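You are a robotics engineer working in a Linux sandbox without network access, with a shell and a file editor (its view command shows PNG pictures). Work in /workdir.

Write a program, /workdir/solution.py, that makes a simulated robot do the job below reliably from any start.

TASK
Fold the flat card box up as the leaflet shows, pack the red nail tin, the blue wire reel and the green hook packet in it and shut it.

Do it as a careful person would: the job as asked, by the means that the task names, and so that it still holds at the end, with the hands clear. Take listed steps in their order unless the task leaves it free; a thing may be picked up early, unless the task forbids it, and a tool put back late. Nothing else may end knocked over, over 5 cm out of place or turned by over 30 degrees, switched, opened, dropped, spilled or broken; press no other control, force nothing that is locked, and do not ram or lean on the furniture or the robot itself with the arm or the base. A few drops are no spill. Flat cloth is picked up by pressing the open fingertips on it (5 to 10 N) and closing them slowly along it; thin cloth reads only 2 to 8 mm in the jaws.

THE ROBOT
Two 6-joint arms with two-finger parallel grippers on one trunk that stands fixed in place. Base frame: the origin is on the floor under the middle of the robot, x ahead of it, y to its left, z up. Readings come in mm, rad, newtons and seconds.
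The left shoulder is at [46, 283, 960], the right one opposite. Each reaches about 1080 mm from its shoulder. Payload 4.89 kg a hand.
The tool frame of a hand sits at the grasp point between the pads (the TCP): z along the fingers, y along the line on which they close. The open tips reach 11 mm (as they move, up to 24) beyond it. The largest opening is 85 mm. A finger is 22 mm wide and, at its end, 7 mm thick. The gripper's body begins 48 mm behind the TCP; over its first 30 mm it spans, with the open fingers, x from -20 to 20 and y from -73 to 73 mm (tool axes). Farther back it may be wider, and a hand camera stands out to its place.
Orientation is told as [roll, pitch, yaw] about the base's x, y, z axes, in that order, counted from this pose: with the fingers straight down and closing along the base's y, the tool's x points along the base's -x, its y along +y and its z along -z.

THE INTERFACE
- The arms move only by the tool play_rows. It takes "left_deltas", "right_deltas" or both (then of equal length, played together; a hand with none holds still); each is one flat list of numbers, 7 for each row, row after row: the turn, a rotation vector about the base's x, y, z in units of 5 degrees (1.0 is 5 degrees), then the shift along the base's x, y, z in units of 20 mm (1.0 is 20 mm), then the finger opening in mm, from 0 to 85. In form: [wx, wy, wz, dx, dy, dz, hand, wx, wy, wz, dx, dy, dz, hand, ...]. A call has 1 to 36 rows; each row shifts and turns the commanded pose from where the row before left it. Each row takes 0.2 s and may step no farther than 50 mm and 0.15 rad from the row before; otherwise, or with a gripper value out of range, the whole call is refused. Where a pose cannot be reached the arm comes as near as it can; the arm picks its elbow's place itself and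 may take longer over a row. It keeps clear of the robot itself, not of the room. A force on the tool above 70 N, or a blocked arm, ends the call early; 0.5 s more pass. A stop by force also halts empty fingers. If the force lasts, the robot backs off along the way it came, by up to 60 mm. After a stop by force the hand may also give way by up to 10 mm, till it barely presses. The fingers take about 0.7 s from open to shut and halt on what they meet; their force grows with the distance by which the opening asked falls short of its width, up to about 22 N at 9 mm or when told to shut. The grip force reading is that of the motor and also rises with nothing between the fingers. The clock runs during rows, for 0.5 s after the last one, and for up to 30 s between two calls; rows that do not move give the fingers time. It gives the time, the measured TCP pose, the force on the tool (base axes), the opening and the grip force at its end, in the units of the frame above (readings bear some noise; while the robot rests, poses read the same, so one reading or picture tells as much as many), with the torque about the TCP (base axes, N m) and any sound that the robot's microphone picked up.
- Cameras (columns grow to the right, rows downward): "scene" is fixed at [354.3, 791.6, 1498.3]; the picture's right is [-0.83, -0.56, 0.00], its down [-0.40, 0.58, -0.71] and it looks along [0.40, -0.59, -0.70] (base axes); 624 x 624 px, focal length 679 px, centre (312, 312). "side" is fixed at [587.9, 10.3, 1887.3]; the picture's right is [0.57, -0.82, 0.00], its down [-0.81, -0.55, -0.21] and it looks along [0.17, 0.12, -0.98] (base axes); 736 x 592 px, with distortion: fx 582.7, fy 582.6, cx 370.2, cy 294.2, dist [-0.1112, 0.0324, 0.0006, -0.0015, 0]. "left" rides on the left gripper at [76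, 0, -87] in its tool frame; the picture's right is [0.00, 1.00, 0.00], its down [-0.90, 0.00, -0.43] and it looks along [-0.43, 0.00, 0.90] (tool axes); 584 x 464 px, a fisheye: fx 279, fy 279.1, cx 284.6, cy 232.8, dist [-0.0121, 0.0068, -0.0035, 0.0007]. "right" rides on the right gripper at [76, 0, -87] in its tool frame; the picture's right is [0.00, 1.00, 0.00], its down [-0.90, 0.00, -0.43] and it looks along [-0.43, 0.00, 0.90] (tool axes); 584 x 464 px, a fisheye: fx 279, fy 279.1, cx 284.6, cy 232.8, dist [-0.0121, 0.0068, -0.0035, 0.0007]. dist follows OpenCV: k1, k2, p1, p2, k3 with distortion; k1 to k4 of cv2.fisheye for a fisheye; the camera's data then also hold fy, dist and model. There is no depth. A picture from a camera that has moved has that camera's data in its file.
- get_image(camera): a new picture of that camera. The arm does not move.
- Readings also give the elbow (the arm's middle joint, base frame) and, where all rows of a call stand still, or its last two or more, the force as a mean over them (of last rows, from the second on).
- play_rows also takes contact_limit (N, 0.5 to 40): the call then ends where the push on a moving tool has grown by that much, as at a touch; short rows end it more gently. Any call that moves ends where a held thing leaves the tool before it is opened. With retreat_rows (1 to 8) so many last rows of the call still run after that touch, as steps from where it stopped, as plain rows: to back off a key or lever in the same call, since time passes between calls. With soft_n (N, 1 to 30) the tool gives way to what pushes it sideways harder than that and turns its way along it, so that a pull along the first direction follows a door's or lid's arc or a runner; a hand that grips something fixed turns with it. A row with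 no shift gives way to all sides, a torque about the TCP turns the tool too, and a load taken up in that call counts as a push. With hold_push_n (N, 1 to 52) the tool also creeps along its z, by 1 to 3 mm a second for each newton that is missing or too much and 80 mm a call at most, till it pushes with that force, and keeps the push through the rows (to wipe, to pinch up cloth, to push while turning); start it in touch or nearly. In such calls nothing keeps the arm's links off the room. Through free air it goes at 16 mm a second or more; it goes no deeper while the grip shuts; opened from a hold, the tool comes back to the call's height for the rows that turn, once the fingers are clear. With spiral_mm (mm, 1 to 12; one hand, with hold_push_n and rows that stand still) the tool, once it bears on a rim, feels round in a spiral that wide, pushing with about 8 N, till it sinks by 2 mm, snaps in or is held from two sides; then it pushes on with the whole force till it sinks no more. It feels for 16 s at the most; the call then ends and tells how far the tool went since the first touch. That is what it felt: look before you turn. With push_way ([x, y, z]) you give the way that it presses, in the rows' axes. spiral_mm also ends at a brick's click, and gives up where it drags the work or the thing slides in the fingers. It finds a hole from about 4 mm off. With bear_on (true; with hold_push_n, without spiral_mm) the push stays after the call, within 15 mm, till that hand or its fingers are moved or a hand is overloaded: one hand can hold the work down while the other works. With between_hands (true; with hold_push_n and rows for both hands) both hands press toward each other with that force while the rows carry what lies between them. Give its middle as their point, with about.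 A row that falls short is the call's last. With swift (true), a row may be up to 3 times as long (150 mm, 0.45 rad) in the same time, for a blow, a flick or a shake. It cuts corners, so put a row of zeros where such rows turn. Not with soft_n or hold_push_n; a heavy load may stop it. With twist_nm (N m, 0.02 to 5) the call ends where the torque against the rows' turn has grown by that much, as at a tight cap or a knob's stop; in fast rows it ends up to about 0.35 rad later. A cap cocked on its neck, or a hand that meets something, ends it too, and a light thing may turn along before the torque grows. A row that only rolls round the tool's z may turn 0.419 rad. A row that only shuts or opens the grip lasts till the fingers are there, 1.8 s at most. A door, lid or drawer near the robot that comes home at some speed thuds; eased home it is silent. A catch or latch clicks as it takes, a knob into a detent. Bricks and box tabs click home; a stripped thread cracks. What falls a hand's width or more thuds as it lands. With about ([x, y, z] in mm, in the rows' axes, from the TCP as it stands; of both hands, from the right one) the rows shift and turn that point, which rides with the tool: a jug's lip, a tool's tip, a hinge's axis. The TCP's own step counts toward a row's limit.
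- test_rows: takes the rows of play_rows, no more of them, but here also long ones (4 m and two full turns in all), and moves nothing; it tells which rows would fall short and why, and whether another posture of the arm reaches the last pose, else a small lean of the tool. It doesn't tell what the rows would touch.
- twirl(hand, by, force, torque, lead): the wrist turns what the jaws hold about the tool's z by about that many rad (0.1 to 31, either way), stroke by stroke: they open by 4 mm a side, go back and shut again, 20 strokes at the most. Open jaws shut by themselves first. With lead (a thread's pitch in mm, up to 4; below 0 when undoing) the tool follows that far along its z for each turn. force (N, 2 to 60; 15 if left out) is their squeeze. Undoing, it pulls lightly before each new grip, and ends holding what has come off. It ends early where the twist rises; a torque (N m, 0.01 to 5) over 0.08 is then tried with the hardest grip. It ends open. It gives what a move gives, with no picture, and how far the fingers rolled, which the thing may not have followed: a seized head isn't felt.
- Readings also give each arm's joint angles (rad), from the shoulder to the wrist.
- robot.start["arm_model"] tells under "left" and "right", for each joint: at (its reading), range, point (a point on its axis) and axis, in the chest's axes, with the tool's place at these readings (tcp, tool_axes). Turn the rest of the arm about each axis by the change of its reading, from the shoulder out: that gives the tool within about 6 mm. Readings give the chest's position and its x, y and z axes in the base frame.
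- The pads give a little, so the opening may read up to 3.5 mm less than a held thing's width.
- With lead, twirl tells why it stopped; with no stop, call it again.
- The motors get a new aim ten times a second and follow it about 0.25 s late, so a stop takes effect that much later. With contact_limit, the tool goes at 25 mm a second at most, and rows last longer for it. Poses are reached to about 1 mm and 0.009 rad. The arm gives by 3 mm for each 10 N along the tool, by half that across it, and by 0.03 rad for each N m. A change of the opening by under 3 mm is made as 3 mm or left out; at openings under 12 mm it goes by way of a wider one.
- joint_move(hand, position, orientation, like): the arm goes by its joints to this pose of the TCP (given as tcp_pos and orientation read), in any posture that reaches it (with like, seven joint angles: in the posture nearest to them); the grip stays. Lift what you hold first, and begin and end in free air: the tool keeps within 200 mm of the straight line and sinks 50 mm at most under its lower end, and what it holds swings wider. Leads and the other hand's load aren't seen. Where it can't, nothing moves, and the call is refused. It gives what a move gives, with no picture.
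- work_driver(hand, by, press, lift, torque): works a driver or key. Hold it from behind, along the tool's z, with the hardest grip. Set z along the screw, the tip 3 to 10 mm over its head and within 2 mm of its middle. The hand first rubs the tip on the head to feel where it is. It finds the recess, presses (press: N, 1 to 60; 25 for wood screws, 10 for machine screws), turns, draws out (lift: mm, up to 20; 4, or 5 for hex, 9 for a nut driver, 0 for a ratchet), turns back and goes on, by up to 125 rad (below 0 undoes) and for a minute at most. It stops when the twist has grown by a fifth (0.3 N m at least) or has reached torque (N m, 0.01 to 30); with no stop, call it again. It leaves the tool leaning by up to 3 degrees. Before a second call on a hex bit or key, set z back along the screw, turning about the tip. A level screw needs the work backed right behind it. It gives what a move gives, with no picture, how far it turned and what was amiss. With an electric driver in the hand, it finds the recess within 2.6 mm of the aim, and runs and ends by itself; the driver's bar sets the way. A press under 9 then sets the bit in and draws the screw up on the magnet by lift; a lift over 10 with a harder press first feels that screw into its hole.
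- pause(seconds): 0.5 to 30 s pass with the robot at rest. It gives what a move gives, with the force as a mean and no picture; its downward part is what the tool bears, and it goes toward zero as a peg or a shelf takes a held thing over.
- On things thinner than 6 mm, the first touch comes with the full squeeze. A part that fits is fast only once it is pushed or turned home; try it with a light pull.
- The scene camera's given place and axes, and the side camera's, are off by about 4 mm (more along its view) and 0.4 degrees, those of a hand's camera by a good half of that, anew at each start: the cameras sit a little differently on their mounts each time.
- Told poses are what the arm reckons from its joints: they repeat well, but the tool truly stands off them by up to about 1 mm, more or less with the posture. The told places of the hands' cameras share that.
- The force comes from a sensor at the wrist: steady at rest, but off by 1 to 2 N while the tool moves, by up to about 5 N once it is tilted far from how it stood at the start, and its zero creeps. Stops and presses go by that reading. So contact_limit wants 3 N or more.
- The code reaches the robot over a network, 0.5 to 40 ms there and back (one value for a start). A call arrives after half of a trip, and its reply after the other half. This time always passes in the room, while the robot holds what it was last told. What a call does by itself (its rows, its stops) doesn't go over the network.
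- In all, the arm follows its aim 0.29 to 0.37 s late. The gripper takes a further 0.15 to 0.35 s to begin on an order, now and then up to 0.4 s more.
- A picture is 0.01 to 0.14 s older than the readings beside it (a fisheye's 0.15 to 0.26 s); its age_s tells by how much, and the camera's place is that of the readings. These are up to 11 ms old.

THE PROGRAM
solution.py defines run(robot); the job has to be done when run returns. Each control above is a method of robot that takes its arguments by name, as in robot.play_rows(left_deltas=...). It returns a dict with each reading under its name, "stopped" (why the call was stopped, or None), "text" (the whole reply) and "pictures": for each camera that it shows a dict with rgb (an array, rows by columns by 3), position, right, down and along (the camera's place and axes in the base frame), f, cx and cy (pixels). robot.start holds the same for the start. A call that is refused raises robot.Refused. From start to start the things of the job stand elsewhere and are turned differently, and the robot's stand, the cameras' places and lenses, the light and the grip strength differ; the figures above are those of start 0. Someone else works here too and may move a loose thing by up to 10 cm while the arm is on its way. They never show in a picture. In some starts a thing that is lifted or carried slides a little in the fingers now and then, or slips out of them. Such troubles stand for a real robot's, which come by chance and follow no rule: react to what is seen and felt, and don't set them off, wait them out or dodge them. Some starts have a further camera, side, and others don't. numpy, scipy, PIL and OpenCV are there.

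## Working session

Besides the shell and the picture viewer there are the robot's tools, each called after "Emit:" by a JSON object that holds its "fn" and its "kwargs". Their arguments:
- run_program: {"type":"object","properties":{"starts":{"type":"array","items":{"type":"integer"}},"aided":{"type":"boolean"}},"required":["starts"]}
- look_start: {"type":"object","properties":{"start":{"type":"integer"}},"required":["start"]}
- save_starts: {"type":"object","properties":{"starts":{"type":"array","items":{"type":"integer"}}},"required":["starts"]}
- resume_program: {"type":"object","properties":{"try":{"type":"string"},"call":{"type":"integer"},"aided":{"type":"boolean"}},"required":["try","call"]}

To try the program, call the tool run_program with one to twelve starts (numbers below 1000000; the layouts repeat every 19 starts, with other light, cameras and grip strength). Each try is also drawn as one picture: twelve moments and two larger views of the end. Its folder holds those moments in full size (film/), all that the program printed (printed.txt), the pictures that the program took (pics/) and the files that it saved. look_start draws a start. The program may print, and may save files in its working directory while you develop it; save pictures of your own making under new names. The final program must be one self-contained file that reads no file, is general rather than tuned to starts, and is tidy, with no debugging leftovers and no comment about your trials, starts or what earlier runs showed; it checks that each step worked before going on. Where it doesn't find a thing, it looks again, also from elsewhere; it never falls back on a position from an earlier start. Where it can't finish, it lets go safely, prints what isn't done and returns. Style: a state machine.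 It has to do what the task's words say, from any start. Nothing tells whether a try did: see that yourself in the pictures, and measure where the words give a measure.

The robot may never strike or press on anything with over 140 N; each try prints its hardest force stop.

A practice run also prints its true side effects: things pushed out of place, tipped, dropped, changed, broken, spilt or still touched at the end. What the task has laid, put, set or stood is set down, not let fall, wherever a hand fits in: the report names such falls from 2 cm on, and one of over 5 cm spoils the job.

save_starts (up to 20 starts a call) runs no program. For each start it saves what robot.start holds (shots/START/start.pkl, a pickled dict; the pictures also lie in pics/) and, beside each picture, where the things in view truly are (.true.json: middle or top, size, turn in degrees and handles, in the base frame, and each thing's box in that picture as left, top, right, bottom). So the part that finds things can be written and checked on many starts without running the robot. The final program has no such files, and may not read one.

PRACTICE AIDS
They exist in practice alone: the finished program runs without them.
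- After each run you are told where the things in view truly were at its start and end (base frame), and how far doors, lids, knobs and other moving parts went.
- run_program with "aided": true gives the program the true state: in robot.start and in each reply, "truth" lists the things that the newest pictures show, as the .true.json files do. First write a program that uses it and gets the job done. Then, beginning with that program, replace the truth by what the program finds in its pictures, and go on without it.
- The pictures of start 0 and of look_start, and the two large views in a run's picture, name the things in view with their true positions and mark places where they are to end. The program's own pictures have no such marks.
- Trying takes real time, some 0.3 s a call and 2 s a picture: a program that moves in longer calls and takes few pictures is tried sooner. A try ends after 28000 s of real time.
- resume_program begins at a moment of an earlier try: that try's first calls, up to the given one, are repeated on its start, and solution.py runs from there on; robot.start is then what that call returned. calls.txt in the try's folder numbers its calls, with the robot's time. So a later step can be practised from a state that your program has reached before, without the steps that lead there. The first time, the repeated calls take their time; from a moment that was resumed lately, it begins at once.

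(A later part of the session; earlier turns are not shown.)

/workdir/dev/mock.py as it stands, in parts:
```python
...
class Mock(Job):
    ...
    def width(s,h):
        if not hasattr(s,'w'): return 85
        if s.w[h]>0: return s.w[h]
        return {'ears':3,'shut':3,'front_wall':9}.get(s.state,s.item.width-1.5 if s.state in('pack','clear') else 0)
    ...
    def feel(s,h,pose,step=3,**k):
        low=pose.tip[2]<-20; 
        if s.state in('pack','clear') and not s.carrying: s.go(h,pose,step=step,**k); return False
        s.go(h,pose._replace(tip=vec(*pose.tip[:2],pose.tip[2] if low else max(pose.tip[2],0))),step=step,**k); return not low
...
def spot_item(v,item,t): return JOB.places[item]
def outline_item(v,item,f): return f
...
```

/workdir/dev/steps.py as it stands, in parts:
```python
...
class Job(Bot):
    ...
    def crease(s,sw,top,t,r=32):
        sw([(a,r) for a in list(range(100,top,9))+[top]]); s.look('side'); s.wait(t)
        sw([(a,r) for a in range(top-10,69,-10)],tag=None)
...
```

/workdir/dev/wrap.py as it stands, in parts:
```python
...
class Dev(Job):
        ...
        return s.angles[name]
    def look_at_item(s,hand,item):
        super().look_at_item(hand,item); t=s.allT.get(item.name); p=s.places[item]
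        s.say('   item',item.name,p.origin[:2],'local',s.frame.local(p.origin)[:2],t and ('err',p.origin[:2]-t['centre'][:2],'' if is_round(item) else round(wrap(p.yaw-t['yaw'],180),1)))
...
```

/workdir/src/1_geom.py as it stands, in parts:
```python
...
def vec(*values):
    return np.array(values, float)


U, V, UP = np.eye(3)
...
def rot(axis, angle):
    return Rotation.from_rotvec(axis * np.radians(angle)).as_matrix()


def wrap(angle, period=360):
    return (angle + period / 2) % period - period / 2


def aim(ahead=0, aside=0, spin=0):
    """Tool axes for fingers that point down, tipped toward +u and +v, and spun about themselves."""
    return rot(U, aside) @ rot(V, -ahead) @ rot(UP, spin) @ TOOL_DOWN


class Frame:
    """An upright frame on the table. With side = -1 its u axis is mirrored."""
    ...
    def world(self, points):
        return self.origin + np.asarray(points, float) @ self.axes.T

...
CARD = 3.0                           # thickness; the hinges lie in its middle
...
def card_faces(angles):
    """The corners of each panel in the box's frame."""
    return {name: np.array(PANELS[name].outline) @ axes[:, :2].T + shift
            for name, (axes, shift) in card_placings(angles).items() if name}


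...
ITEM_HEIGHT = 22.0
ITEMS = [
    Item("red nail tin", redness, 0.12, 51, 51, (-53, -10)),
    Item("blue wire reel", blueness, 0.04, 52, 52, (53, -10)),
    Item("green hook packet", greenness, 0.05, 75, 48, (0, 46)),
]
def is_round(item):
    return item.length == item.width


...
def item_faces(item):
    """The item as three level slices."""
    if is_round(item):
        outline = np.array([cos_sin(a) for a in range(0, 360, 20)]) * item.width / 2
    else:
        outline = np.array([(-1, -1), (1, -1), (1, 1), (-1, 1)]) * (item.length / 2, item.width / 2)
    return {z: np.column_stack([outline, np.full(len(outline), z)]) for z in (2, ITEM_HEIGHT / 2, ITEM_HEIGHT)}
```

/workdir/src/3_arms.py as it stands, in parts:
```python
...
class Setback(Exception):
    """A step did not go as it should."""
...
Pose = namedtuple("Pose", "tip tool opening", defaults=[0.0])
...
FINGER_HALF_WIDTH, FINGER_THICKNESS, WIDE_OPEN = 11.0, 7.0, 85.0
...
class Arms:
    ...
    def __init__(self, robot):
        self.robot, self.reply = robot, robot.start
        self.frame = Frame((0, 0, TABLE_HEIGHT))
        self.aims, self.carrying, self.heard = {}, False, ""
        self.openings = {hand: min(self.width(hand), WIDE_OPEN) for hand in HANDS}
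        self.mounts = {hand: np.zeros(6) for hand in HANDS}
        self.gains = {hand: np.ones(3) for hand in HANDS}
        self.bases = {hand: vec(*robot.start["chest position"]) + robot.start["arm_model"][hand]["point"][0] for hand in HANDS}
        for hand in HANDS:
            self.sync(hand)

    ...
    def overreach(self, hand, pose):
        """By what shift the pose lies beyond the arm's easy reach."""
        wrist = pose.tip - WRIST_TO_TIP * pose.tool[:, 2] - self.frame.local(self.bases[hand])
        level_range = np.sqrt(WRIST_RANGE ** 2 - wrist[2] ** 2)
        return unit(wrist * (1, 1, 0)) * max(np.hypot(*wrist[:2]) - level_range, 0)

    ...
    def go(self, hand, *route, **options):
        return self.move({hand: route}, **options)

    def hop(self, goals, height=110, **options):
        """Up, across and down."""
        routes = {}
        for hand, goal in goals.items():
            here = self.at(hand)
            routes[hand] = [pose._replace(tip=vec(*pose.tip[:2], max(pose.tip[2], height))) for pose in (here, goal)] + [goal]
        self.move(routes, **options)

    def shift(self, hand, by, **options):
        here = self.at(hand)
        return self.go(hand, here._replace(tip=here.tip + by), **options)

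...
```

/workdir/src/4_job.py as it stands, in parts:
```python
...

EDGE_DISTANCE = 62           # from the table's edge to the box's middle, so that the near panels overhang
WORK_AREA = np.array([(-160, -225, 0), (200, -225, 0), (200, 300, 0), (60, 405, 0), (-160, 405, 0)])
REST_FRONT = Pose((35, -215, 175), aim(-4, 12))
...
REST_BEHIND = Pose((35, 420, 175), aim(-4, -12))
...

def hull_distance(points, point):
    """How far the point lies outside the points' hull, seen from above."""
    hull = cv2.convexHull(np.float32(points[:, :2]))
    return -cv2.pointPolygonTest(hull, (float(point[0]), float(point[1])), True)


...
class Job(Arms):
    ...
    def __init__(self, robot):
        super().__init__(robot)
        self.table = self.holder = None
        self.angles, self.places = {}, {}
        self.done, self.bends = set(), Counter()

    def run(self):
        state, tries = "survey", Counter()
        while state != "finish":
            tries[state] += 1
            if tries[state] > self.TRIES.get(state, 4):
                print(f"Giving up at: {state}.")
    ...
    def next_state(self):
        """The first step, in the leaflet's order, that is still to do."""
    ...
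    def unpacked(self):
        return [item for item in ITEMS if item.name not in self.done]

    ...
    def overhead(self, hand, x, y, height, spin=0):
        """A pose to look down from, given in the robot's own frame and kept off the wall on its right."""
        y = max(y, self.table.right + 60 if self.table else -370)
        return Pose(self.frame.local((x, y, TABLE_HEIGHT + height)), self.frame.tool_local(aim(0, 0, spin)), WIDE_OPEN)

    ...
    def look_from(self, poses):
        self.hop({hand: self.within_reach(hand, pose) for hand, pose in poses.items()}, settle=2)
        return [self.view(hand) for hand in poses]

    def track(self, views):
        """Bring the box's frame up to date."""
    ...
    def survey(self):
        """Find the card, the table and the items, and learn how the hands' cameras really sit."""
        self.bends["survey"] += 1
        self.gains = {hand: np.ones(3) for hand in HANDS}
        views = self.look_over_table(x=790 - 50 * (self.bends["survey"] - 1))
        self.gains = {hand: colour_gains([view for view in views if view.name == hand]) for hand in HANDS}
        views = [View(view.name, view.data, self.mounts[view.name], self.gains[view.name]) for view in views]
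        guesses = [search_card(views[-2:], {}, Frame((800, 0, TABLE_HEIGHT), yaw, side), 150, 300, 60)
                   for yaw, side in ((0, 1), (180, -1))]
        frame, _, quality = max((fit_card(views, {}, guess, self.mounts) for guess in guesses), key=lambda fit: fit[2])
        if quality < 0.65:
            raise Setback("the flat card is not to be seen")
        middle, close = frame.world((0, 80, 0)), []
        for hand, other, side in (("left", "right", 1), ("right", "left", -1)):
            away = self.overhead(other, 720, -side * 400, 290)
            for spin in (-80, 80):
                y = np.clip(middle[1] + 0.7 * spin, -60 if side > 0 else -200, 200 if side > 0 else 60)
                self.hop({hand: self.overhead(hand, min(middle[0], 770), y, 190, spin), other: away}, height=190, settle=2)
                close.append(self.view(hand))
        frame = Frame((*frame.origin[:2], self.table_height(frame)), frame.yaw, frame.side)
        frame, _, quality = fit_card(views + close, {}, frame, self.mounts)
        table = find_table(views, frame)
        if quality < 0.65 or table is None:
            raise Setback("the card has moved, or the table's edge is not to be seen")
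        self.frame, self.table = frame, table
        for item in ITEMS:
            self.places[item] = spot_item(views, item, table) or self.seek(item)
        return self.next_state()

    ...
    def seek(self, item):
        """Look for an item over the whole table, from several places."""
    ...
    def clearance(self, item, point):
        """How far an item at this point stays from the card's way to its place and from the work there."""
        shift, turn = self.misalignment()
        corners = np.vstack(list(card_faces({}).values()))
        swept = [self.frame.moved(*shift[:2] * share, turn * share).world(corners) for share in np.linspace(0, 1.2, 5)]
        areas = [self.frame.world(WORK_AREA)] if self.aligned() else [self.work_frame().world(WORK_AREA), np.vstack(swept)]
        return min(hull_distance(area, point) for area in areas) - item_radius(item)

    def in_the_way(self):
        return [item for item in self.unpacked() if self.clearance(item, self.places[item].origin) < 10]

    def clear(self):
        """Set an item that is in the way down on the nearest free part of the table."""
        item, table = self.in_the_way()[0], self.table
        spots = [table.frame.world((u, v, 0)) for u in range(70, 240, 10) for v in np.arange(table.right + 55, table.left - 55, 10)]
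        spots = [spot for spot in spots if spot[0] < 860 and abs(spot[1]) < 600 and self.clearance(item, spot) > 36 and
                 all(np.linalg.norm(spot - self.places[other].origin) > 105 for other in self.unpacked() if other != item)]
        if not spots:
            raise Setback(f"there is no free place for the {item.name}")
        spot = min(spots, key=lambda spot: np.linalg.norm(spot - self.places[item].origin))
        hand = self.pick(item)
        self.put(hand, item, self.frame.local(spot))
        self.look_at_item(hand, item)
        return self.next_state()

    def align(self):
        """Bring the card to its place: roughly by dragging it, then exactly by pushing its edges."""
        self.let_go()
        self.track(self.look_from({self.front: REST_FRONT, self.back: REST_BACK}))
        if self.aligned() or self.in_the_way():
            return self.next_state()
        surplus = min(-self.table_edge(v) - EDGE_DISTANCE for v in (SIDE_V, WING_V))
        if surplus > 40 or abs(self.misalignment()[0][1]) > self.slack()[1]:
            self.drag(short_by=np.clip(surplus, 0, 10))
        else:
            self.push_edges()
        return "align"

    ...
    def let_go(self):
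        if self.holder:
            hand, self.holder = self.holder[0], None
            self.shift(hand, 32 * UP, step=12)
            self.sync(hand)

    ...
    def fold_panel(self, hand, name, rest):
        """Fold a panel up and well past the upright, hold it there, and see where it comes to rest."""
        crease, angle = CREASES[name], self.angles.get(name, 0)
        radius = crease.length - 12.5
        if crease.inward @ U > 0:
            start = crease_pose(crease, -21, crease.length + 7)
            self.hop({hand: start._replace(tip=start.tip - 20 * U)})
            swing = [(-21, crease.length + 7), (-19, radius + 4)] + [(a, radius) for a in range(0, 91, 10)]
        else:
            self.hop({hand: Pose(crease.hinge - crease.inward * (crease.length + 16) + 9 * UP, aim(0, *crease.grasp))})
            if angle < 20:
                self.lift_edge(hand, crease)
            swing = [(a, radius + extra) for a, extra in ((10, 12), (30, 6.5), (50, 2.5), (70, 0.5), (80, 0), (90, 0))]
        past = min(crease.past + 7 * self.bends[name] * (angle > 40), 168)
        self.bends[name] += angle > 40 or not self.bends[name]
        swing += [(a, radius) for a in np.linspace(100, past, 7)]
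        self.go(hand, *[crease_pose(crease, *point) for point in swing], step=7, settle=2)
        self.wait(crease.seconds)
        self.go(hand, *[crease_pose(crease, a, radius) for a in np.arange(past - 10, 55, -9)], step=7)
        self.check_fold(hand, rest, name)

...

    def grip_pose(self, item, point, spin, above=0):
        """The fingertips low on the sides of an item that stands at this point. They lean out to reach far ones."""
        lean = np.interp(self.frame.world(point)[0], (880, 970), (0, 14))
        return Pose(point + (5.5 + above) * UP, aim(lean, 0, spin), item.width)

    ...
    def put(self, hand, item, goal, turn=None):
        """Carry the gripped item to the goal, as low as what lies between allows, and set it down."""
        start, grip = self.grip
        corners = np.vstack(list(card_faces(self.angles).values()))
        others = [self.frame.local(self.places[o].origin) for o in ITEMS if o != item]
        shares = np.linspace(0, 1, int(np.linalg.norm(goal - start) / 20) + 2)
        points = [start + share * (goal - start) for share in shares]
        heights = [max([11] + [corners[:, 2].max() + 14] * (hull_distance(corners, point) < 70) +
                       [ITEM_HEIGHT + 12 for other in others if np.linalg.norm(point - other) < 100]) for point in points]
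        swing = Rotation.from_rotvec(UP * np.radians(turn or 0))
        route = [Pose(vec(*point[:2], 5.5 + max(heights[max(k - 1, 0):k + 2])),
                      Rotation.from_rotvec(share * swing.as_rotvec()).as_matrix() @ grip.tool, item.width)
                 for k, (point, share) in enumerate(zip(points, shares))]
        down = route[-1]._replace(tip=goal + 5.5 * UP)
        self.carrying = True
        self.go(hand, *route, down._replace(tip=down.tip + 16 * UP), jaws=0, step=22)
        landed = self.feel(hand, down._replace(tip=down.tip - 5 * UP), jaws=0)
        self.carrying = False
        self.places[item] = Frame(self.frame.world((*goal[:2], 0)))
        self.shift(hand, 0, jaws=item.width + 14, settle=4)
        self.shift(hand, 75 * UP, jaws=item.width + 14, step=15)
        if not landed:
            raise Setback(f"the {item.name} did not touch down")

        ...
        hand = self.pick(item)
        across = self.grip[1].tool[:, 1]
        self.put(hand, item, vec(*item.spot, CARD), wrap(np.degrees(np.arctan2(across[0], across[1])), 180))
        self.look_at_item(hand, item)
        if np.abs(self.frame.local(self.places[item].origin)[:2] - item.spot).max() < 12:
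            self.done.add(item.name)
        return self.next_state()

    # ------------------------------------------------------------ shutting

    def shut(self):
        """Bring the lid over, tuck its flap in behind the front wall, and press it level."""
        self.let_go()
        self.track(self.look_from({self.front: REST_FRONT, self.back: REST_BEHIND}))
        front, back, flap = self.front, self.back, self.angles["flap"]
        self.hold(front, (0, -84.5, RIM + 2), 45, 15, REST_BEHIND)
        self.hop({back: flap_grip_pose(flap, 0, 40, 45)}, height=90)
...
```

```bash
cd /workdir; python3 - <<'E'
def sub(f,a,b,n=1):
    s=open(f).read(); assert s.count(a)>=1,(f,a); open(f,'w').write(s.replace(a,b) if n==0 else s.replace(a,b,n))
def between(f,a,b,new):
    s=open(f).read(); i=s.index(a); j=s.index(b,i); open(f,'w').write(s[:i]+new+s[j:])
A='src/3_arms.py'; J='src/4_job.py'
sub(J,'''def hull_distance(''','''def item_pose(item, point, grip, above=0):
    """The fingertips low on the sides of an item that stands at this point."""
    return Pose(point + (5.2 + grip.lean / 12 + above) * UP, rot(UP, grip.spin) @ aim(grip.lean), item.width)


def hull_distance(''')
sub(J,'''EDGE_DISTANCE = 62 ''','''# How a hand takes an item: turned about the upright, and leaning along the pads to reach far.
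Grip = namedtuple("Grip", "hand spin lean")

EDGE_DISTANCE = 62 ''')
between(J,'    def grip_pose(self','    # ------------------------------------------------------------ shutting','''    def point_of(self, item):
        """Where the item stands: on the table or on the card."""
        point = self.frame.local(self.places[item].origin)
        on_card = any(hull_distance(face, point) < 0 for face in card_faces(self.angles).values())
        return vec(*point[:2], CARD * on_card)

    def obstacles(self, item):
        """Points along the top of all that stands up near an item: the other items and the card's edges."""
        faces = list(card_faces(self.angles).values())
        faces += [self.frame.local(self.places[other].world(item_faces(other)[ITEM_HEIGHT])) for other in ITEMS if other != item]
        points = np.vstack([np.linspace(face, np.roll(face, 1, 0), 15).reshape(-1, 3) for face in faces])
        return points[points[:, 2] > 8]

    def finger_room(self, item, point, spin):
        """How far the open fingers stay from other things."""
        local = (self.obstacles(item) - point) @ rot(UP, spin)
        beyond = np.abs(local[:, :2]) - (FINGER_HALF_WIDTH, item.width / 2 + 7 + FINGER_THICKNESS)
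        return beyond.max(1).min()

    def plan_grip(self, item):
        """The hand on the item's side, as upright as its reach allows, with the fingers where there is room."""
        place, point = self.places[item], self.point_of(item)
        hand = "left" if place.origin[1] > self.frame.origin[1] + 20 * self.frame.side else "right"
        spins = range(-90, 91, 15) if is_round(item) else [wrap(self.frame.side * (place.yaw - self.frame.yaw), 180)]

        def merit(grip):
            beyond = np.linalg.norm(self.overreach(hand, item_pose(item, point, grip, 100)))
            return min(self.finger_room(item, point, grip.spin), 15) - beyond - abs(grip.spin) / 30 - grip.lean / 10

        return max((Grip(hand, spin, lean) for spin in spins for lean in (8, 16, 25)), key=merit)

    def look_at_item(self, item):
        """Find an item from close above, following it if it has been moved."""
        for aside, spin in ((0, 0), (0, 0), (40, 50), (-40, -50)):
            hand = self.plan_grip(item).hand
            pose = Pose(self.point_of(item) + (0, aside, 100), aim(0, 0, spin), WIDE_OPEN)
            views = self.look_with(hand, pose)
            place = spot_item(views, item, self.table)
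            if place:
                moved = np.linalg.norm(place.origin - self.places[item].origin)
                self.places[item] = outline_item(views, item, place) if moved < 45 else place
                if moved < 45:
                    return
        self.places[item] = self.seek(item)
        raise Setback(f"the {item.name} was not where it had been seen")

    def look_with(self, hand, pose):
        """Look with one hand, the other well out of its way."""
        other = "right" if hand == "left" else "left"
        self.hop({other: self.overhead(other, 720, 400 if other == "left" else -400, 200)})
        return self.look_from({hand: pose})

    def pick(self, item):
        """Grip an item where it stands. Returns the grip."""
        self.let_go()
        self.look_at_item(item)
        grip, point, opening = self.plan_grip(item), self.point_of(item), item.width + 22
        self.go(grip.hand, item_pose(item, point, grip, 70), item_pose(item, point, grip, 22), jaws=opening, step=20)
        if self.feel(grip.hand, item_pose(item, point, grip), step=5, jaws=opening):
            raise Setback(f"the fingers met something on the way down to the {item.name}")
        self.go(grip.hand, item_pose(item, point, grip), jaws=0, settle=5)
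        if abs(self.width(grip.hand) - item.width + 1.5) > 5:
            raise Setback(f"the {item.name} is not between the fingers")
        return grip

    def put(self, item, grip, goal, spin):
        """Carry the gripped item to the goal, as low as what lies between allows, and set it down."""
        hand, start, obstacles = grip.hand, self.point_of(item), self.obstacles(item)
        count = int(np.linalg.norm(goal - start) / 20) + 2
        points, spins = np.linspace(start, goal, count) * (1, 1, 0), np.linspace(grip.spin, spin, count)
        tops = [obstacles[np.linalg.norm(obstacles[:, :2] - point[:2], axis=1) < 72, 2].max(initial=0) for point in points]
        route = [item_pose(item, point, grip._replace(spin=spins[k]), 12 + max(tops[max(k - 1, 0):k + 2]))
                 for k, point in enumerate(points)]
        grip = grip._replace(spin=spin)
        self.carrying = item
        self.go(hand, *route, item_pose(item, goal, grip, 16), jaws=0, step=22)
        landed = self.feel(hand, item_pose(item, goal, grip, -5), jaws=0)
        self.carrying = None
        self.places[item] = Frame(self.frame.world(goal * (1, 1, 0)))
        self.shift(hand, 0, jaws=item.width + 14, settle=4)
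        self.shift(hand, 75 * UP, jaws=item.width + 14, step=15)
        if not landed:
            raise Setback(f"the {item.name} did not touch down")
        self.look_at_item(item)

    def pack(self):
        item = self.unpacked()[0]
        self.let_go()
        self.track(self.look_from({self.front: REST_FRONT, self.back: REST_BEHIND}))
        self.put(item, self.pick(item), vec(*item.spot, CARD), 0)
        if np.abs(self.point_of(item)[:2] - item.spot).max() < 12:
            self.done.add(item.name)
        return self.next_state()

''')
between(J,'    def clear(self):','    def align(self):','''    def clear(self):
        """Set an item that is in the way down on the nearest free part of the table."""
        item, table = self.in_the_way()[0], self.table
        hand = self.plan_grip(item).hand
        spots = [table.frame.world((u, v, 0)) for u in range(70, 240, 10) for v in np.arange(table.right + 55, table.left - 55, 10)]
        spots = [spot for spot in spots if np.linalg.norm(spot - self.bases[hand]) < 850 and self.clearance(item, spot) > 36 and
                 all(np.linalg.norm(spot - self.places[other].origin) > 105 for other in self.unpacked() if other != item)]
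        if not spots:
            raise Setback(f"there is no free place for the {item.name}")
        spot = min(spots, key=lambda spot: np.linalg.norm(spot - self.places[item].origin))
        grip = self.pick(item)
        self.put(item, grip, self.frame.local(spot), grip.spin)
        return self.next_state()

''')
sub(J,'''        self.done, self.bends = set(), Counter()

    def run(self):
        state, tries = "survey", Counter()
        while state != "finish":
            tries[state] += 1
            if tries[state] > self.TRIES.get(state, 4):''','''        self.done, self.bends, self.tries = set(), Counter(), Counter()

    def run(self):
        state = "survey"
        while state != "finish":
            self.tries[state] += 1
            if self.tries[state] > self.TRIES.get(state, 4):''')
sub(J,'''        self.bends["survey"] += 1
''','')
sub(J,'x=790 - 50 * (self.bends["survey"] - 1)','x=840 - 50 * self.tries["survey"]')
sub(J,'''        past = min(crease.past + 7 * self.bends[name] * (angle > 40), 168)
        self.bends[name] += angle > 40 or not self.bends[name]
''','''        self.bends[name] += angle > 40
        past = min(crease.past + 7 * self.bends[name], 168)
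''')
sub(J,'self.carrying = False','self.carrying = None',0)
sub(A,'{}, False, ""','{}, None, ""')
sub('dev/wrap.py','''    def look_at_item(s,hand,item):
        super().look_at_item(hand,item);''','''    def look_at_item(s,item):
        super().look_at_item(item);''')
E
python3 dev/mock.py 2>&1 | cut -c1-330
```

```text
11 (5, 22) {'align': '8 right [172 -40  90]'} 
11 (5, -22) {'align': '8 right [172 -40  90]'} 
m-1 (5, 22) {} Setback at clear: there is no free place for the blue wire reel.
Setback at clear: there is no free place for the blue wire reel.
Setback at clear: th
m-1 (5, -22) {} Setback at clear: there is no free place for the blue wire reel.
Setback at clear: there is no free place for the blue wire reel.
Setback at clear: th
```

```bash
cd /workdir; ./D ""
```

```text
(no output)
```

Emit:
{"fn": "run_program", "kwargs": {"starts": [2,3,4,16], "aided": true}}

```text
start 2: the program ran to its end; ended at 776 s after 313 calls; force stops 0; side effects: none; picture: runs/036_start2/film.png
truly, at the start (base frame, mm): flat card box middle [782.0, -17.0, 741.0], turned 13.0 degrees; red nail tin middle [682.0, -224.0, 751.0], turned -135.0 degrees; flat card box inside top [782.0, -15.0, 743.0], turned 13.0 degrees; blue wire reel middle [751.0, -334.0, 751.0], turned -32.0 degrees; green hook packet middle [811.0, 544.0, 751.0], turned -37.0 degrees; flat card box left lid wing middle [613.0, 184.0, 741.0], turned to 0.0 degrees (shut 90.0, open 0.0); flat card box lid flap middle [703.0, 314.0, 741.0], turned to 0.0 degrees (shut 90.0, open 0.0); flat card box lid middle [728.0, 208.0, 741.0], turned to 0.0 degrees (shut 90.0, open 0.0); flat card box left back ear middle [630.0, 68.0, 741.0], turned to 0.0 degrees (shut 90.0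, open 0.0); flat card box back wall middle [755.0, 98.0, 741.0], turned to -0.0 degrees (shut 90.0, open 0.0); flat card box right lid wing middle [842.0, 239.0, 741.0], turned to 0.0 degrees (shut 90.0, open 0.0); flat card box left front ear middle [685.0, -161.0, 741.0], turned to -0.0 degrees (shut 90.0, open 0.0); flat card box right back ear middle [879.0, 127.0, 741.0], turned to 0.0 degrees (shut 90.0, open 0.0); flat card box inner wall middle [823.0, -190.0, 741.0], turned to -0.0 degrees (shut 90.0, open 0.0); flat card box left side middle [657.0, -47.0, 741.0], turned to 0.0 degrees (shut 90.0, open 0.0); flat card box wall top middle [817.0, -161.0, 741.0], turned to -0.0 degrees (shut 90.0, open 0.0)
truly, at the end (base frame, mm): flat card box middle [729.0, -29.0, 741.0], turned 0.0 degrees; red nail tin middle [674.0, -39.0, 754.0], turned -135.0 degrees; flat card box inside top [729.0, -27.0, 743.0], turned 0.0 degrees; blue wire reel middle [783.0, -38.0, 754.0], turned -32.0 degrees; green hook packet middle [729.0, 17.0, 754.0], turned 0.0 degrees; flat card box wall top middle [729.0, -117.0, 795.0], turned to 86.2 degrees (shut 90.0, open 0.0); flat card box front wall middle [729.0, -121.0, 768.0], turned to 89.5 degrees (shut 90.0, open 0.0); flat card box inner wall middle [729.0, -113.0, 769.0], turned to 93.0 degrees (shut 90.0, open 0.0); flat card box lid flap middle [729.0, -109.0, 772.0], turned to 87.2 degrees (shut 90.0, open 0.0); flat card box left front ear middle [657.0, -117.0, 768.0], turned to 89.6 degrees (shut 90.0, open 0.0); flat card box right front ear middle [801.0, -117.0, 768.0], turned to 89.6 degrees (shut 90.0, open 0.0); flat card box back wall middle [729.0, 64.0, 768.0], turned to 87.6 degrees (shut 90.0, open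 0.0); flat card box left back ear middle [657.0, 59.0, 768.0], turned to 89.5 degrees (shut 90.0, open 0.0); flat card box lid middle [729.0, -22.0, 794.0], turned to 92.5 degrees (shut 90.0, open 0.0); flat card box left lid wing middle [634.0, -25.0, 773.0], turned to 94.8 degrees (shut 90.0, open 0.0); flat card box left side middle [628.0, -29.0, 768.0], turned to 89.9 degrees (shut 90.0, open 0.0)
truly, parts that move: flat card box left lid wing turns from 90 (shut) to 0 (open) degrees: 0 at the start, 0 to 159.4 on the way, 94.8 at the end; flat card box lid flap turns from 90 (shut) to 0 (open) degrees: 0 at the start, 0 to 123.6 on the way, 87.2 at the end; flat card box lid turns from 90 (shut) to 0 (open) degrees: 0 at the start, -0.8 to 92.5 on the way, 92.5 at the end; flat card box left back ear turns from 90 (shut) to 0 (open) degrees: 0 at the start, -48.4 to 155.7 on the way, 89.5 at the end; flat card box back wall turns from 90 (shut) to 0 (open) degrees: -0 at the start, -0.2 to 90.5 on the way, 87.6 at the end; flat card box right lid wing turns from 90 (shut) to 0 (open) degrees: 0 at the start, 0 to 163.8 on the way, 97.4 at the end; flat card box left front ear turns from 90 (shut) to 0 (open) degrees: -0 at the start, -48.5 to 155.6 on the way, 89.6 at the end; flat card box right back ear turns from 90 (shut) to 0 (open) degrees: 0 at the start, -53.8 to 155 on the way, 89.5 at the end
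Setback at pack: the fingers met something on the way down to the green hook packet.
The box is folded, packed and shut.

start 3: the program ran to its end; ended at 724 s after 282 calls; force stops 0; side effects: none; picture: runs/036_start3/film.png
truly, at the start (base frame, mm): flat card box middle [787.0, -77.0, 741.0], turned 7.0 degrees; red nail tin middle [732.0, -365.0, 751.0], turned 31.0 degrees; flat card box inside top [786.0, -75.0, 743.0], turned 7.0 degrees; blue wire reel middle [785.0, -530.0, 751.0], turned 113.0 degrees; green hook packet middle [865.0, 382.0, 751.0], turned 66.0 degrees; flat card box left lid wing middle [640.0, 142.0, 741.0], turned to 0.0 degrees (shut 90.0, open 0.0); flat card box left front ear middle [674.0, -209.0, 741.0], turned to -0.0 degrees (shut 90.0, open 0.0); flat card box left back ear middle [645.0, 24.0, 741.0], turned to 0.0 degrees (shut 90.0, open 0.0); flat card box inner wall middle [809.0, -253.0, 741.0], turned to -0.0 degrees (shut 90.0, open 0.0); flat card box wall top middle [805.0, -224.0, 741.0], turned to -0.0 degrees (shut 90.0, open 0.0); flat card box front wall middle [801.0, -194.0, 741.0], turned to -0.0 degrees (shut 90.0, open 0.0); flat card box lid middle [757.0, 153.0, 741.0], turned to 0.0 degrees (shut 90.0, open 0.0); flat card box left side middle [659.0, -93.0, 741.0], turned to 0.0 degrees (shut 90.0, open 0.0); flat card box back wall middle [772.0, 41.0, 741.0], turned to -0.0 degrees (shut 90.0, open 0.0); flat card box lid flap middle [744.0, 261.0, 741.0], turned to 0.0 degrees (shut 90.0, open 0.0); flat card box right front ear middle [928.0, -177.0, 741.0], turned to -0.0 degrees (shut 90.0, open 0.0)
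truly, at the end (base frame, mm): flat card box middle [733.0, -33.0, 741.0], turned 0.0 degrees; flat card box inside top [733.0, -31.0, 743.0], turned 0.0 degrees; green hook packet middle [730.0, 13.0, 754.0], turned 0.0 degrees; flat card box wall top middle [732.0, -121.0, 795.0], turned to 85.5 degrees (shut 90.0, open 0.0); flat card box front wall middle [732.0, -125.0, 768.0], turned to 89.5 degrees (shut 90.0, open 0.0); flat card box inner wall middle [732.0, -117.0, 769.0], turned to 93.7 degrees (shut 90.0, open 0.0); flat card box lid flap middle [732.0, -113.0, 772.0], turned to 87.4 degrees (shut 90.0, open 0.0); flat card box left front ear middle [659.0, -121.0, 768.0], turned to 89.6 degrees (shut 90.0, open 0.0); flat card box right front ear middle [804.0, -122.0, 768.0], turned to 89.6 degrees (shut 90.0, open 0.0); flat card box back wall middle [733.0, 60.0, 768.0], turned to 87.6 degrees (shut 90.0, open 0.0); flat card box left back ear middle [661.0, 56.0, 768.0], turned to 89.5 degrees (shut 90.0, open 0.0); flat card box right back ear middle [806.0, 55.0, 768.0], turned to 89.5 degrees (shut 90.0, open 0.0); flat card box lid middle [733.0, -26.0, 794.0], turned to 92.4 degrees (shut 90.0, open 0.0); flat card box left lid wing middle [638.0, -28.0, 774.0], turned to 95.2 degrees (shut 90.0, open 0.0); flat card box left side middle [631.0, -32.0, 768.0], turned to 89.5 degrees (shut 90.0, open 0.0); flat card box right lid wing middle [827.0, -30.0, 774.0], turned to 97.7 degrees (shut 90.0, open 0.0)
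truly, parts that move: flat card box left lid wing turns from 90 (shut) to 0 (open) degrees: 0 at the start, 0 to 160.3 on the way, 95.2 at the end; flat card box left front ear turns from 90 (shut) to 0 (open) degrees: -0 at the start, -28.5 to 155.3 on the way, 89.6 at the end; flat card box left back ear turns from 90 (shut) to 0 (open) degrees: 0 at the start, -28.5 to 155.6 on the way, 89.5 at the end; flat card box inner wall turns from 90 (shut) to 0 (open) degrees: -0 at the start, -0 to 109.2 on the way, 93.7 at the end; flat card box wall top turns from 90 (shut) to 0 (open) degrees: -0 at the start, -0 to 97.8 on the way, 85.5 at the end; flat card box front wall turns from 90 (shut) to 0 (open) degrees: -0 at the start, -0 to 90.5 on the way, 89.5 at the end; flat card box lid turns from 90 (shut) to 0 (open) degrees: 0 at the start, -0.7 to 92.4 on the way, 92.4 at the end; flat card box left side turns from 90 (shut) to 0 (open) degrees: 0 at the start, 0 to 147 on the way, 89.5 at the end
The box is folded, packed and shut.

start 4: the program ran to its end; ended at 758 s after 311 calls; force stops 0; side effects: none; picture: runs/036_start4/film.png
truly, at the start (base frame, mm): flat card box middle [799.0, 25.0, 741.0], turned 27.0 degrees; red nail tin middle [757.0, -379.0, 751.0], turned -11.0 degrees; flat card box inside top [798.0, 26.0, 743.0], turned 27.0 degrees; blue wire reel middle [813.0, -268.0, 751.0], turned 80.0 degrees; green hook packet middle [722.0, 457.0, 751.0], turned -20.0 degrees; flat card box lid flap middle [644.0, 327.0, 741.0], turned to 0.0 degrees (shut 90.0, open 0.0); flat card box lid middle [693.0, 230.0, 741.0], turned to -0.0 degrees (shut 90.0, open 0.0); flat card box right lid wing middle [796.0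, 287.0, 741.0], turned to 0.0 degrees (shut 90.0, open 0.0); flat card box left lid wing middle [587.0, 180.0, 741.0], turned to 0.0 degrees (shut 90.0, open 0.0); flat card box left front ear middle [739.0, -138.0, 741.0], turned to -0.0 degrees (shut 90.0, open 0.0); flat card box back wall middle [745.0, 130.0, 741.0], turned to -0.0 degrees (shut 90.0, open 0.0); flat card box right back ear middle [859.0, 188.0, 741.0], turned to 0.0 degrees (shut 90.0, open 0.0); flat card box left back ear middle [631.0, 71.0, 741.0], turned to 0.0 degrees (shut 90.0, open 0.0); flat card box left side middle [685.0, -34.0, 741.0], turned to 0.0 degrees (shut 90.0, open 0.0); flat card box inner wall middle [880.0, -133.0, 741.0], turned to -0.0 degrees (shut 90.0, open 0.0); flat card box wall top middle [866.0, -107.0, 741.0], turned to -0.0 degrees (shut 90.0, open 0.0)
truly, at the end (base frame, mm): flat card box middle [732.0, -33.0, 741.0], turned -1.0 degrees; red nail tin middle [680.0, -44.0, 754.0], turned -12.0 degrees; flat card box inside top [732.0, -32.0, 743.0], turned -1.0 degrees; blue wire reel middle [784.0, -44.0, 754.0], turned 79.0 degrees; green hook packet middle [733.0, 14.0, 754.0], turned 0.0 degrees; flat card box wall top middle [731.0, -122.0, 795.0], turned to 86.1 degrees (shut 90.0, open 0.0); flat card box front wall middle [731.0, -125.0, 768.0], turned to 89.5 degrees (shut 90.0, open 0.0); flat card box inner wall middle [731.0, -118.0, 769.0], turned to 93.1 degrees (shut 90.0, open 0.0); flat card box lid flap middle [732.0, -113.0, 772.0], turned to 87.3 degrees (shut 90.0, open 0.0); flat card box left front ear middle [659.0, -121.0, 768.0], turned to 89.6 degrees (shut 90.0, open 0.0); flat card box right front ear middle [804.0, -122.0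, 768.0], turned to 89.6 degrees (shut 90.0, open 0.0); flat card box back wall middle [733.0, 59.0, 768.0], turned to 87.6 degrees (shut 90.0, open 0.0); flat card box left back ear middle [661.0, 56.0, 768.0], turned to 89.5 degrees (shut 90.0, open 0.0); flat card box right back ear middle [805.0, 55.0, 768.0], turned to 89.5 degrees (shut 90.0, open 0.0); flat card box lid middle [732.0, -26.0, 794.0], turned to 92.5 degrees (shut 90.0, open 0.0); flat card box left lid wing middle [637.0, -29.0, 774.0], turned to 95.0 degrees (shut 90.0, open 0.0)
truly, parts that move: flat card box lid flap turns from 90 (shut) to 0 (open) degrees: 0 at the start, 0 to 124 on the way, 87.3 at the end; flat card box lid turns from 90 (shut) to 0 (open) degrees: -0 at the start, -0.8 to 92.5 on the way, 92.5 at the end; flat card box right lid wing turns from 90 (shut) to 0 (open) degrees: 0 at the start, 0 to 161.7 on the way, 96.5 at the end; flat card box left lid wing turns from 90 (shut) to 0 (open) degrees: 0 at the start, 0 to 159.3 on the way, 95 at the end; flat card box left front ear turns from 90 (shut) to 0 (open) degrees: -0 at the start, -41.7 to 155.5 on the way, 89.6 at the end; flat card box back wall turns from 90 (shut) to 0 (open) degrees: -0 at the start, -0.1 to 90.5 on the way, 87.6 at the end; flat card box right back ear turns from 90 (shut) to 0 (open) degrees: 0 at the start, -41.1 to 155.4 on the way, 89.5 at the end; flat card box left back ear turns from 90 (shut) to 0 (open) degrees: 0 at the start, -41.7 to 155 on the way, 89.5 at the end
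The box is folded, packed and shut.

start 16: the program ran to its end; ended at 783 s after 307 calls; force stops 0; side effects: none; picture: runs/036_start16/film.png
truly, at the start (base frame, mm): flat card box middle [781.0, 172.0, 741.0], turned 168.0 degrees; red nail tin middle [657.0, -259.0, 751.0], turned -141.0 degrees; flat card box inside top [780.0, 171.0, 743.0], turned 168.0 degrees; blue wire reel middle [754.0, -274.0, 751.0], turned 160.0 degrees; green hook packet middle [774.0, 571.0, 751.0], turned 90.0 degrees; flat card box lid flap middle [708.0, -159.0, 741.0], turned to 0.0 degrees (shut 90.0, open 0.0); flat card box lid middle [731.0, -53.0, 741.0], turned to 0.0 degrees (shut 90.0, open 0.0); flat card box right lid wing middle [615.0, -31.0, 741.0], turned to 0.0 degrees (shut 90.0, open 0.0); flat card box left lid wing middle [845.0, -82.0, 741.0], turned to 0.0 degrees (shut 90.0, open 0.0); flat card box right front ear middle [681.0, 315.0, 741.0], turned to -0.0 degrees (shut 90.0, open 0.0); flat card box right side middle [656.0, 200.0, 741.0], turned to 0.0 degrees (shut 90.0, open 0.0); flat card box back wall middle [755.0, 57.0, 741.0], turned to -0.0 degrees (shut 90.0, open 0.0); flat card box right back ear middle [630.0, 85.0, 741.0], turned to 0.0 degrees (shut 90.0, open 0.0); flat card box wall top middle [813.0, 317.0, 741.0], turned to -0.0 degrees (shut 90.0, open 0.0); flat card box front wall middle [806.0, 288.0, 741.0], turned to -0.0 degrees (shut 90.0, open 0.0); flat card box inner wall middle [819.0, 346.0, 741.0], turned to -0.0 degrees (shut 90.0, open 0.0)
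truly, at the end (base frame, mm): flat card box middle [727.0, 109.0, 741.0], turned -180.0 degrees; red nail tin middle [674.0, 121.0, 754.0], turned -141.0 degrees; flat card box inside top [727.0, 108.0, 743.0], turned -180.0 degrees; blue wire reel middle [778.0, 119.0, 754.0], turned 159.0 degrees; green hook packet middle [728.0, 64.0, 754.0], turned 0.0 degrees; flat card box wall top middle [726.0, 198.0, 795.0], turned to 88.8 degrees (shut 90.0, open 0.0); flat card box front wall middle [726.0, 201.0, 768.0], turned to 89.5 degrees (shut 90.0, open 0.0); flat card box inner wall middle [726.0, 194.0, 769.0], turned to 90.5 degrees (shut 90.0, open 0.0); flat card box lid flap middle [726.0, 190.0, 772.0], turned to 87.3 degrees (shut 90.0, open 0.0); flat card box right front ear middle [654.0, 198.0, 768.0], turned to 89.6 degrees (shut 90.0, open 0.0); flat card box left front ear middle [799.0, 198.0, 768.0], turned to 89.6 degrees (shut 90.0, open 0.0); flat card box lid middle [727.0, 102.0, 794.0], turned to 92.4 degrees (shut 90.0, open 0.0); flat card box right lid wing middle [631.0, 106.0, 774.0], turned to 94.2 degrees (shut 90.0, open 0.0); flat card box right side middle [625.0, 109.0, 768.0], turned to 89.9 degrees (shut 90.0, open 0.0); flat card box left lid wing middle [821.0, 106.0, 774.0], turned to 98.8 degrees (shut 90.0, open 0.0); flat card box left side middle [828.0, 110.0, 768.0], turned to 89.9 degrees (shut 90.0, open 0.0)
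truly, parts that move: flat card box lid flap turns from 90 (shut) to 0 (open) degrees: 0 at the start, 0 to 122.9 on the way, 87.3 at the end; flat card box lid turns from 90 (shut) to 0 (open) degrees: 0 at the start, -0.8 to 92.4 on the way, 92.4 at the end; flat card box right lid wing turns from 90 (shut) to 0 (open) degrees: 0 at the start, 0 to 158.3 on the way, 94.2 at the end; flat card box left lid wing turns from 90 (shut) to 0 (open) degrees: 0 at the start, 0 to 166.4 on the way, 98.8 at the end; flat card box right front ear turns from 90 (shut) to 0 (open) degrees: -0 at the start, -40.5 to 154.5 on the way, 89.6 at the end; flat card box right side turns from 90 (shut) to 0 (open) degrees: 0 at the start, 0 to 149.7 on the way, 89.9 at the end; flat card box back wall turns from 90 (shut) to 0 (open) degrees: -0 at the start, -0.2 to 90.5 on the way, 87.6 at the end; flat card box right back ear turns from 90 (shut) to 0 (open) degrees: 0 at the start, -40.4 to 156 on the way, 89.5 at the end
The box is folded, packed and shut.
```

```bash
cd /workdir; ./S 036 | sed 's/|[0-9]* ears [a-z]* [0-9./]* //g'
```

```text
== 036_start16 |0 survey [780.2 172.4 739.7] 167.6 err -0.5 -0.1 -0.04 table [606.20.739.7] 0.0 ((-463.785), (724.7849999999999)) [([10.5,0.2]), ([-1.3,0.6]), ([2.9, -12. ])] |17 clear red -0.9, -0.2 red -1.6, -0. |30 clear blue -0.7,0.5 blue -1.4, -0.8 |43 align |52 align |60 align |63 sides fs 93/90.4 ffe -25/-25.0 fbe -14/-24.9 |82 sides ns 90/89.3 nfe -21/-20.7 nbe -23/-20.7 |151 front_wall 171:! heard: click, click |175 flaps flap 71/66.6 |195 flaps fw 102/99.4 |208 flaps nw 99/94.6 |216 pack red -1.8,0.5 red 1.3, 0.9 |233 pack blue -1.6, -1.1 blue 0.3, -0.6 |249 pack green -1.1, -0.6, 0.0 green 0.3, -0.6, 1.0 |265 shut (290 left) lid 90/92.4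 |299 stow 307:END t 782.5 track max 2.0 qmin 0.7
== 036_start2 |0 survey [781.-17.2 739.5] 13.4 err -1.3 -0.3 -0.15 table [606.0.739.5] 0.0 ((-511.485), (673.485)) [([-2.4, -2.7]), ([ 1.4, -0.7]), ([6. , -14.5])] |17 clear red -1.2, -0.6 red -1.,0. |30 align |39 align |47 align |50 sides fs 95/91.4 ffe -28/-28.9 fbe -32/-28.8 |69 sides ns 91/90.6 nfe -26/-25.8 nbe -6/-25.8 |138 front_wall (151 left) 159:! heard: click, click |163 flaps flap 69/67.0 |183 flaps fw 100/98.0 |196 flaps nw 92/95.3 |204 pack red -1. ,0.6 red -0.1, -1.5 |221 pack blue -1.3,0.1 blue -0.8, -1.1 |237 pack green -0.8,0.2, -1.0 245:SETBACK the fingers met something on the way down to the green hook packet |245 recover |253 pack green -1.6,0.3, 1.0 green 1.6, 0.5, 0.0 |272 shut lid 90/92.5 |305 stow 313:END t 776.5 track max 2.0 qmin 0.7
== 036_start3 |0 survey [786.4 -76.9 739.8] 7.2 err -0.2 -0.4 0.00 table [607.40.739.8] 0.0 ((-611.115), (572.115)) [([-0.9,0.4]), ([-1.1, -3.8]), ([-2.5, -8. ])] |17 align |26 align |34 align |37 sides fs 93/89.1 ffe -20/-20.0 fbe -14/-19.9 |56 sides ns 89/87.7 nfe -14/-13.7 nbe 10/-13.6 |125 front_wall (138 left) 146:! heard: click, click |150 flaps flap 71/67.2 |170 flaps fw 101/98.4 |183 flaps nw 92/95.8 |191 pack red -0.1, -0. red 0.3, -0.8 |208 pack blue -0.1, -0.5 blue 0.6, -0.7 |224 pack green -0.6,1.2, 0.0 green 0.8, 1. , 1.0 |240 shut (265 left) <274 q0.78 e[3.1, 0.4, -0.4]> lid 90/92.4 |274 stow 282:END t 723.9 track max 3.1 qmin 0.67
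== 036_start4 |0 survey [799.424.4 740.3] 27.2 err 0.5 -0.2 0.02 table [608.40.740.3] 0.0 ((-511.65), (673.6500000000001)) [([ 1.1, -2.2]), ([6.7, 4. ]), ([-9.6,4.3])] |17 clear blue 1. , -1.5 blue 0.4, -0.7 |30 align |39 align |47 align |55 align |58 sides fs 93/89.3 ffe -20/-20.5 fbe -13/-20.5 |77 sides ns 91/89.5 nfe -22/-21.6 nbe -26/-21.6 |146 front_wall 166:! heard: click, click |170 flaps flap 68/67.4 |190 flaps fw 99/96.7 |203 flaps nw 101/95.2 |211 pack red 0.4, -1.1 red 2.6, -0.1 |228 pack blue 1. , -1.9 blue 0.5, -0.2 |253 pack green 0. , 0.6, 0.0 green 1.4, 0.4, 0.0 |269 shut (294 left) <303 q0.88 e[-0.1, 4.2, 0.44]> lid 90/92.5 |303 stow <308 q0.97 e[4.1, 2.8, 0.61]> 311:END t 758.3 track max 4.2 qmin 0.76
```

View /workdir/runs/036_start2/film.png

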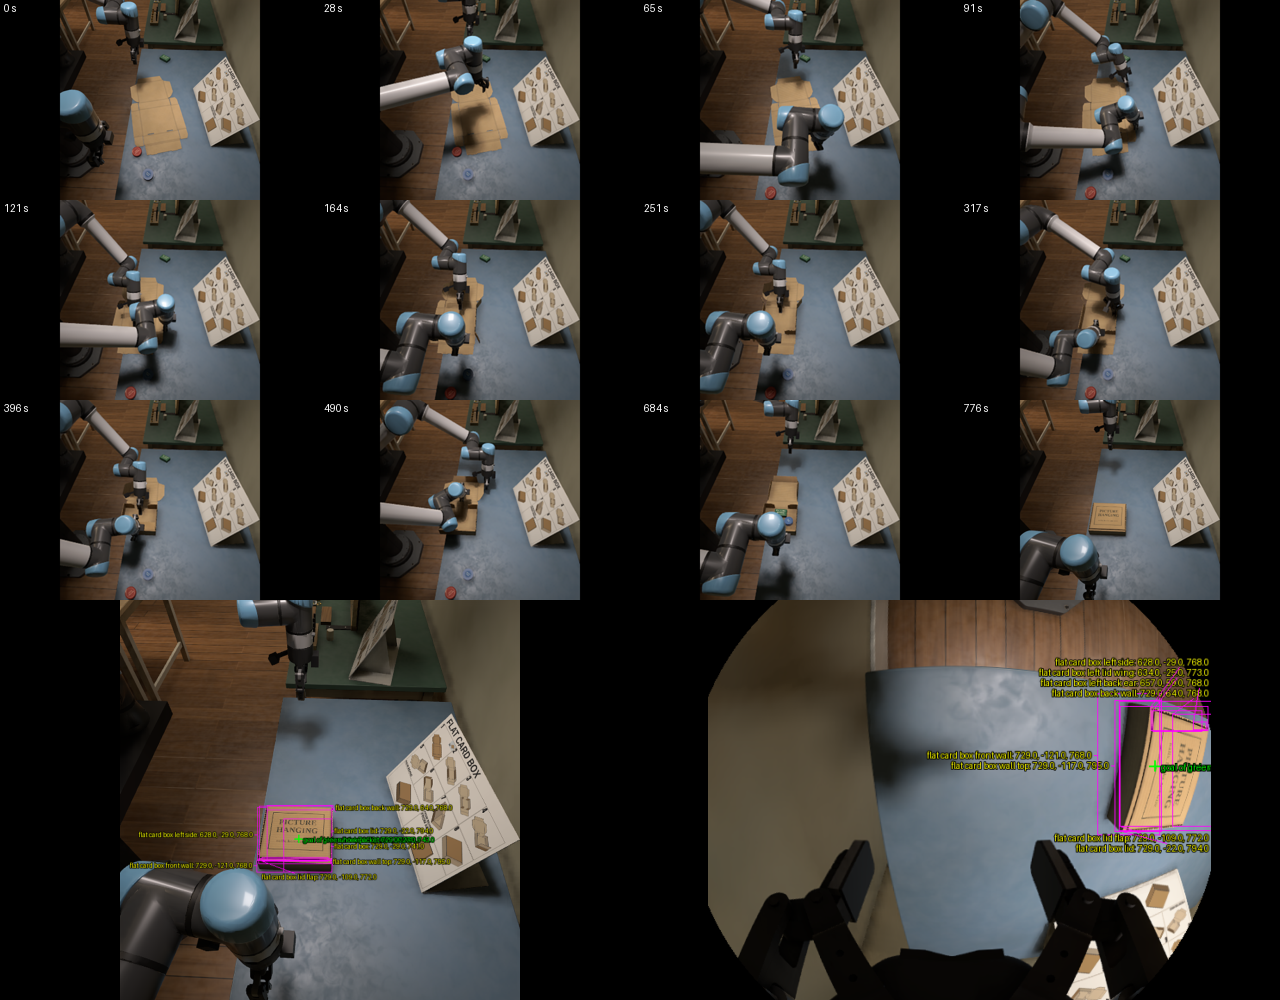

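```bash
cd /workdir; grep -E "item green|SETBACK" runs/036_start2/log.txt | cut -c1-120; grep -E "^\[(24[0-9]|25[0-2])\]" runs/036_start2/moves.txt | cut -c1-170; sed -n '/^\[228\]/,/^\[253\]/p' runs/036_start4/log.txt | cut -c1-150;  grep -E "^\[2(3[2-9]|4[0-5])\]" runs/036_start4/moves.txt | cut -c1-170
```

```text
[243]    item green hook packet [810.2 544.2] local [133.  573.6] ('err', array([-0.8,  0.2]), np.float64(-1.0))
[245] SETBACK the fingers met something on the way down to the green hook packet
[262]    item green hook packet [841.4 588.3] local [164.6 617.1] ('err', array([-1.6,  0.3]), np.float64(1.0))
[272]    item green hook packet [676.6  17.5] local [ 2.3 45.7] ('err', array([1.6, 0.5]), np.float64(0.0))
[241] t=618.5 pack right tip [  48.6 -371.8  200.4] F [ 0.3 -0.3 -0.1] w 85.1 
[242] t=621.2 pack left tip [136.7 559.6  97.2] F [0.3 0.2 0.3] w 85.1 
[244] t=623.9 pack left tip [129.  574.6  30.2] F [0.2 0.8 0. ] w 70.0 
[245] t=625.1 pack left tip [128.8 574.5  23.6] F [1.  0.6 0.6] w 70.3 the force on the tool changed by as much
[246] t=626.9 recover left tip [128.2 574.9  33.1] F [ 0.6  0.5 -0.1] w 85.1 
[247] t=629.9 recover left tip [126.6 576.1 200. ] F [0.8 0.6 0.1] w 85.1 
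[248] t=631.6 recover right tip [  48.7 -371.5  200.3] F [ 0.2  0.1 -0.4] w 85.1 
[249] t=632.5 recover right tip [  48.7 -371.5  200.3] F [ 0.2  0.  -0.4] w 85.1 
[250] t=634.8 recover left tip [ 43.1 429.1 230.7] F [0.1 0.4 0.3] w 84.8 right tip [  49.1 -371.4  230.1] F [-0.5 -0.4 -0.3] w 85.1 
[251] t=637.3 recover left tip [ 34.6 265.5 174.7] F [ 0.9 -0.8 -0.7] w 0.0 right tip [  34.8 -215.   174.9] F [ 0.   0.1 -0.7] w 0.0 
[228]    item red nail tin [628.6 -42.1] local [-50.4 -10.2] ('err', array([ 2.6, -0.1]), '')
[228] STATE pack t 588.3
[231]    track [679.2 -32.1 740.3] -0.4 q 0.84 err 1.2 -0.6 0.12
[234]    item blue wire reel [ 839.  -457.9] local [ 162.6 -424.7] ('err', array([ 1. , -1.9]), '')
[253]    item blue wire reel [730.5 -42.2] local [51.4 -9.7] ('err', array([ 0.5, -0.2]), '')
[232] t=593.6 pack left tip [ 34.8 432.9 196.5] F [-1.1 -1.7  0.4] w 84.9 
[233] t=596.6 pack right tip [ 161.8 -423.9   99.6] F [-0.7  0.1  0.4] w 85.2 
[235] t=598.4 pack right tip [ 161.6 -425.    33.3] F [-0.4  0.4  1.1] w 74.4 
[236] t=600.0 pack right tip [ 161.4 -425.    10.6] F [-0.8 -0.1  0.5] w 74.4 
[237] t=602.2 pack right tip [ 162.5 -424.9    5.7] F [-1.   0.2  2.1] w 50.7 
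[238] t=608.5 pack right tip [51.4 -9.6 24.1] F [-1.3 -0.1  0.3] w 50.7 
[239] t=610.5 pack right tip [51.7 -9.6  9. ] F [-0.9 -0.1  1.1] w 50.7  the force on the tool changed by as muc
[240] t=612.5 pack right tip [51.2 -9.7 12.4] F [-0.6 -0.1  0.6] w 66.3 
[241] t=614.3 pack right tip [ 50.8 -10.2  91.2] F [-0.8 -0.1 -0.2] w 66.9 
[242] t=615.6 pack left tip [ 35.1 432.7 195.6] F [-1.5 -1.9  0.6] w 84.9 
[243] t=617.5 pack right tip [ 52.8 -10.2 103.3] F [-1.2  0.4  0.6] w 85.2 
[245] t=618.8 pack left tip [ 35.3 432.4 196.2] F [-1.6 -1.5  0.2] w 84.9 
```

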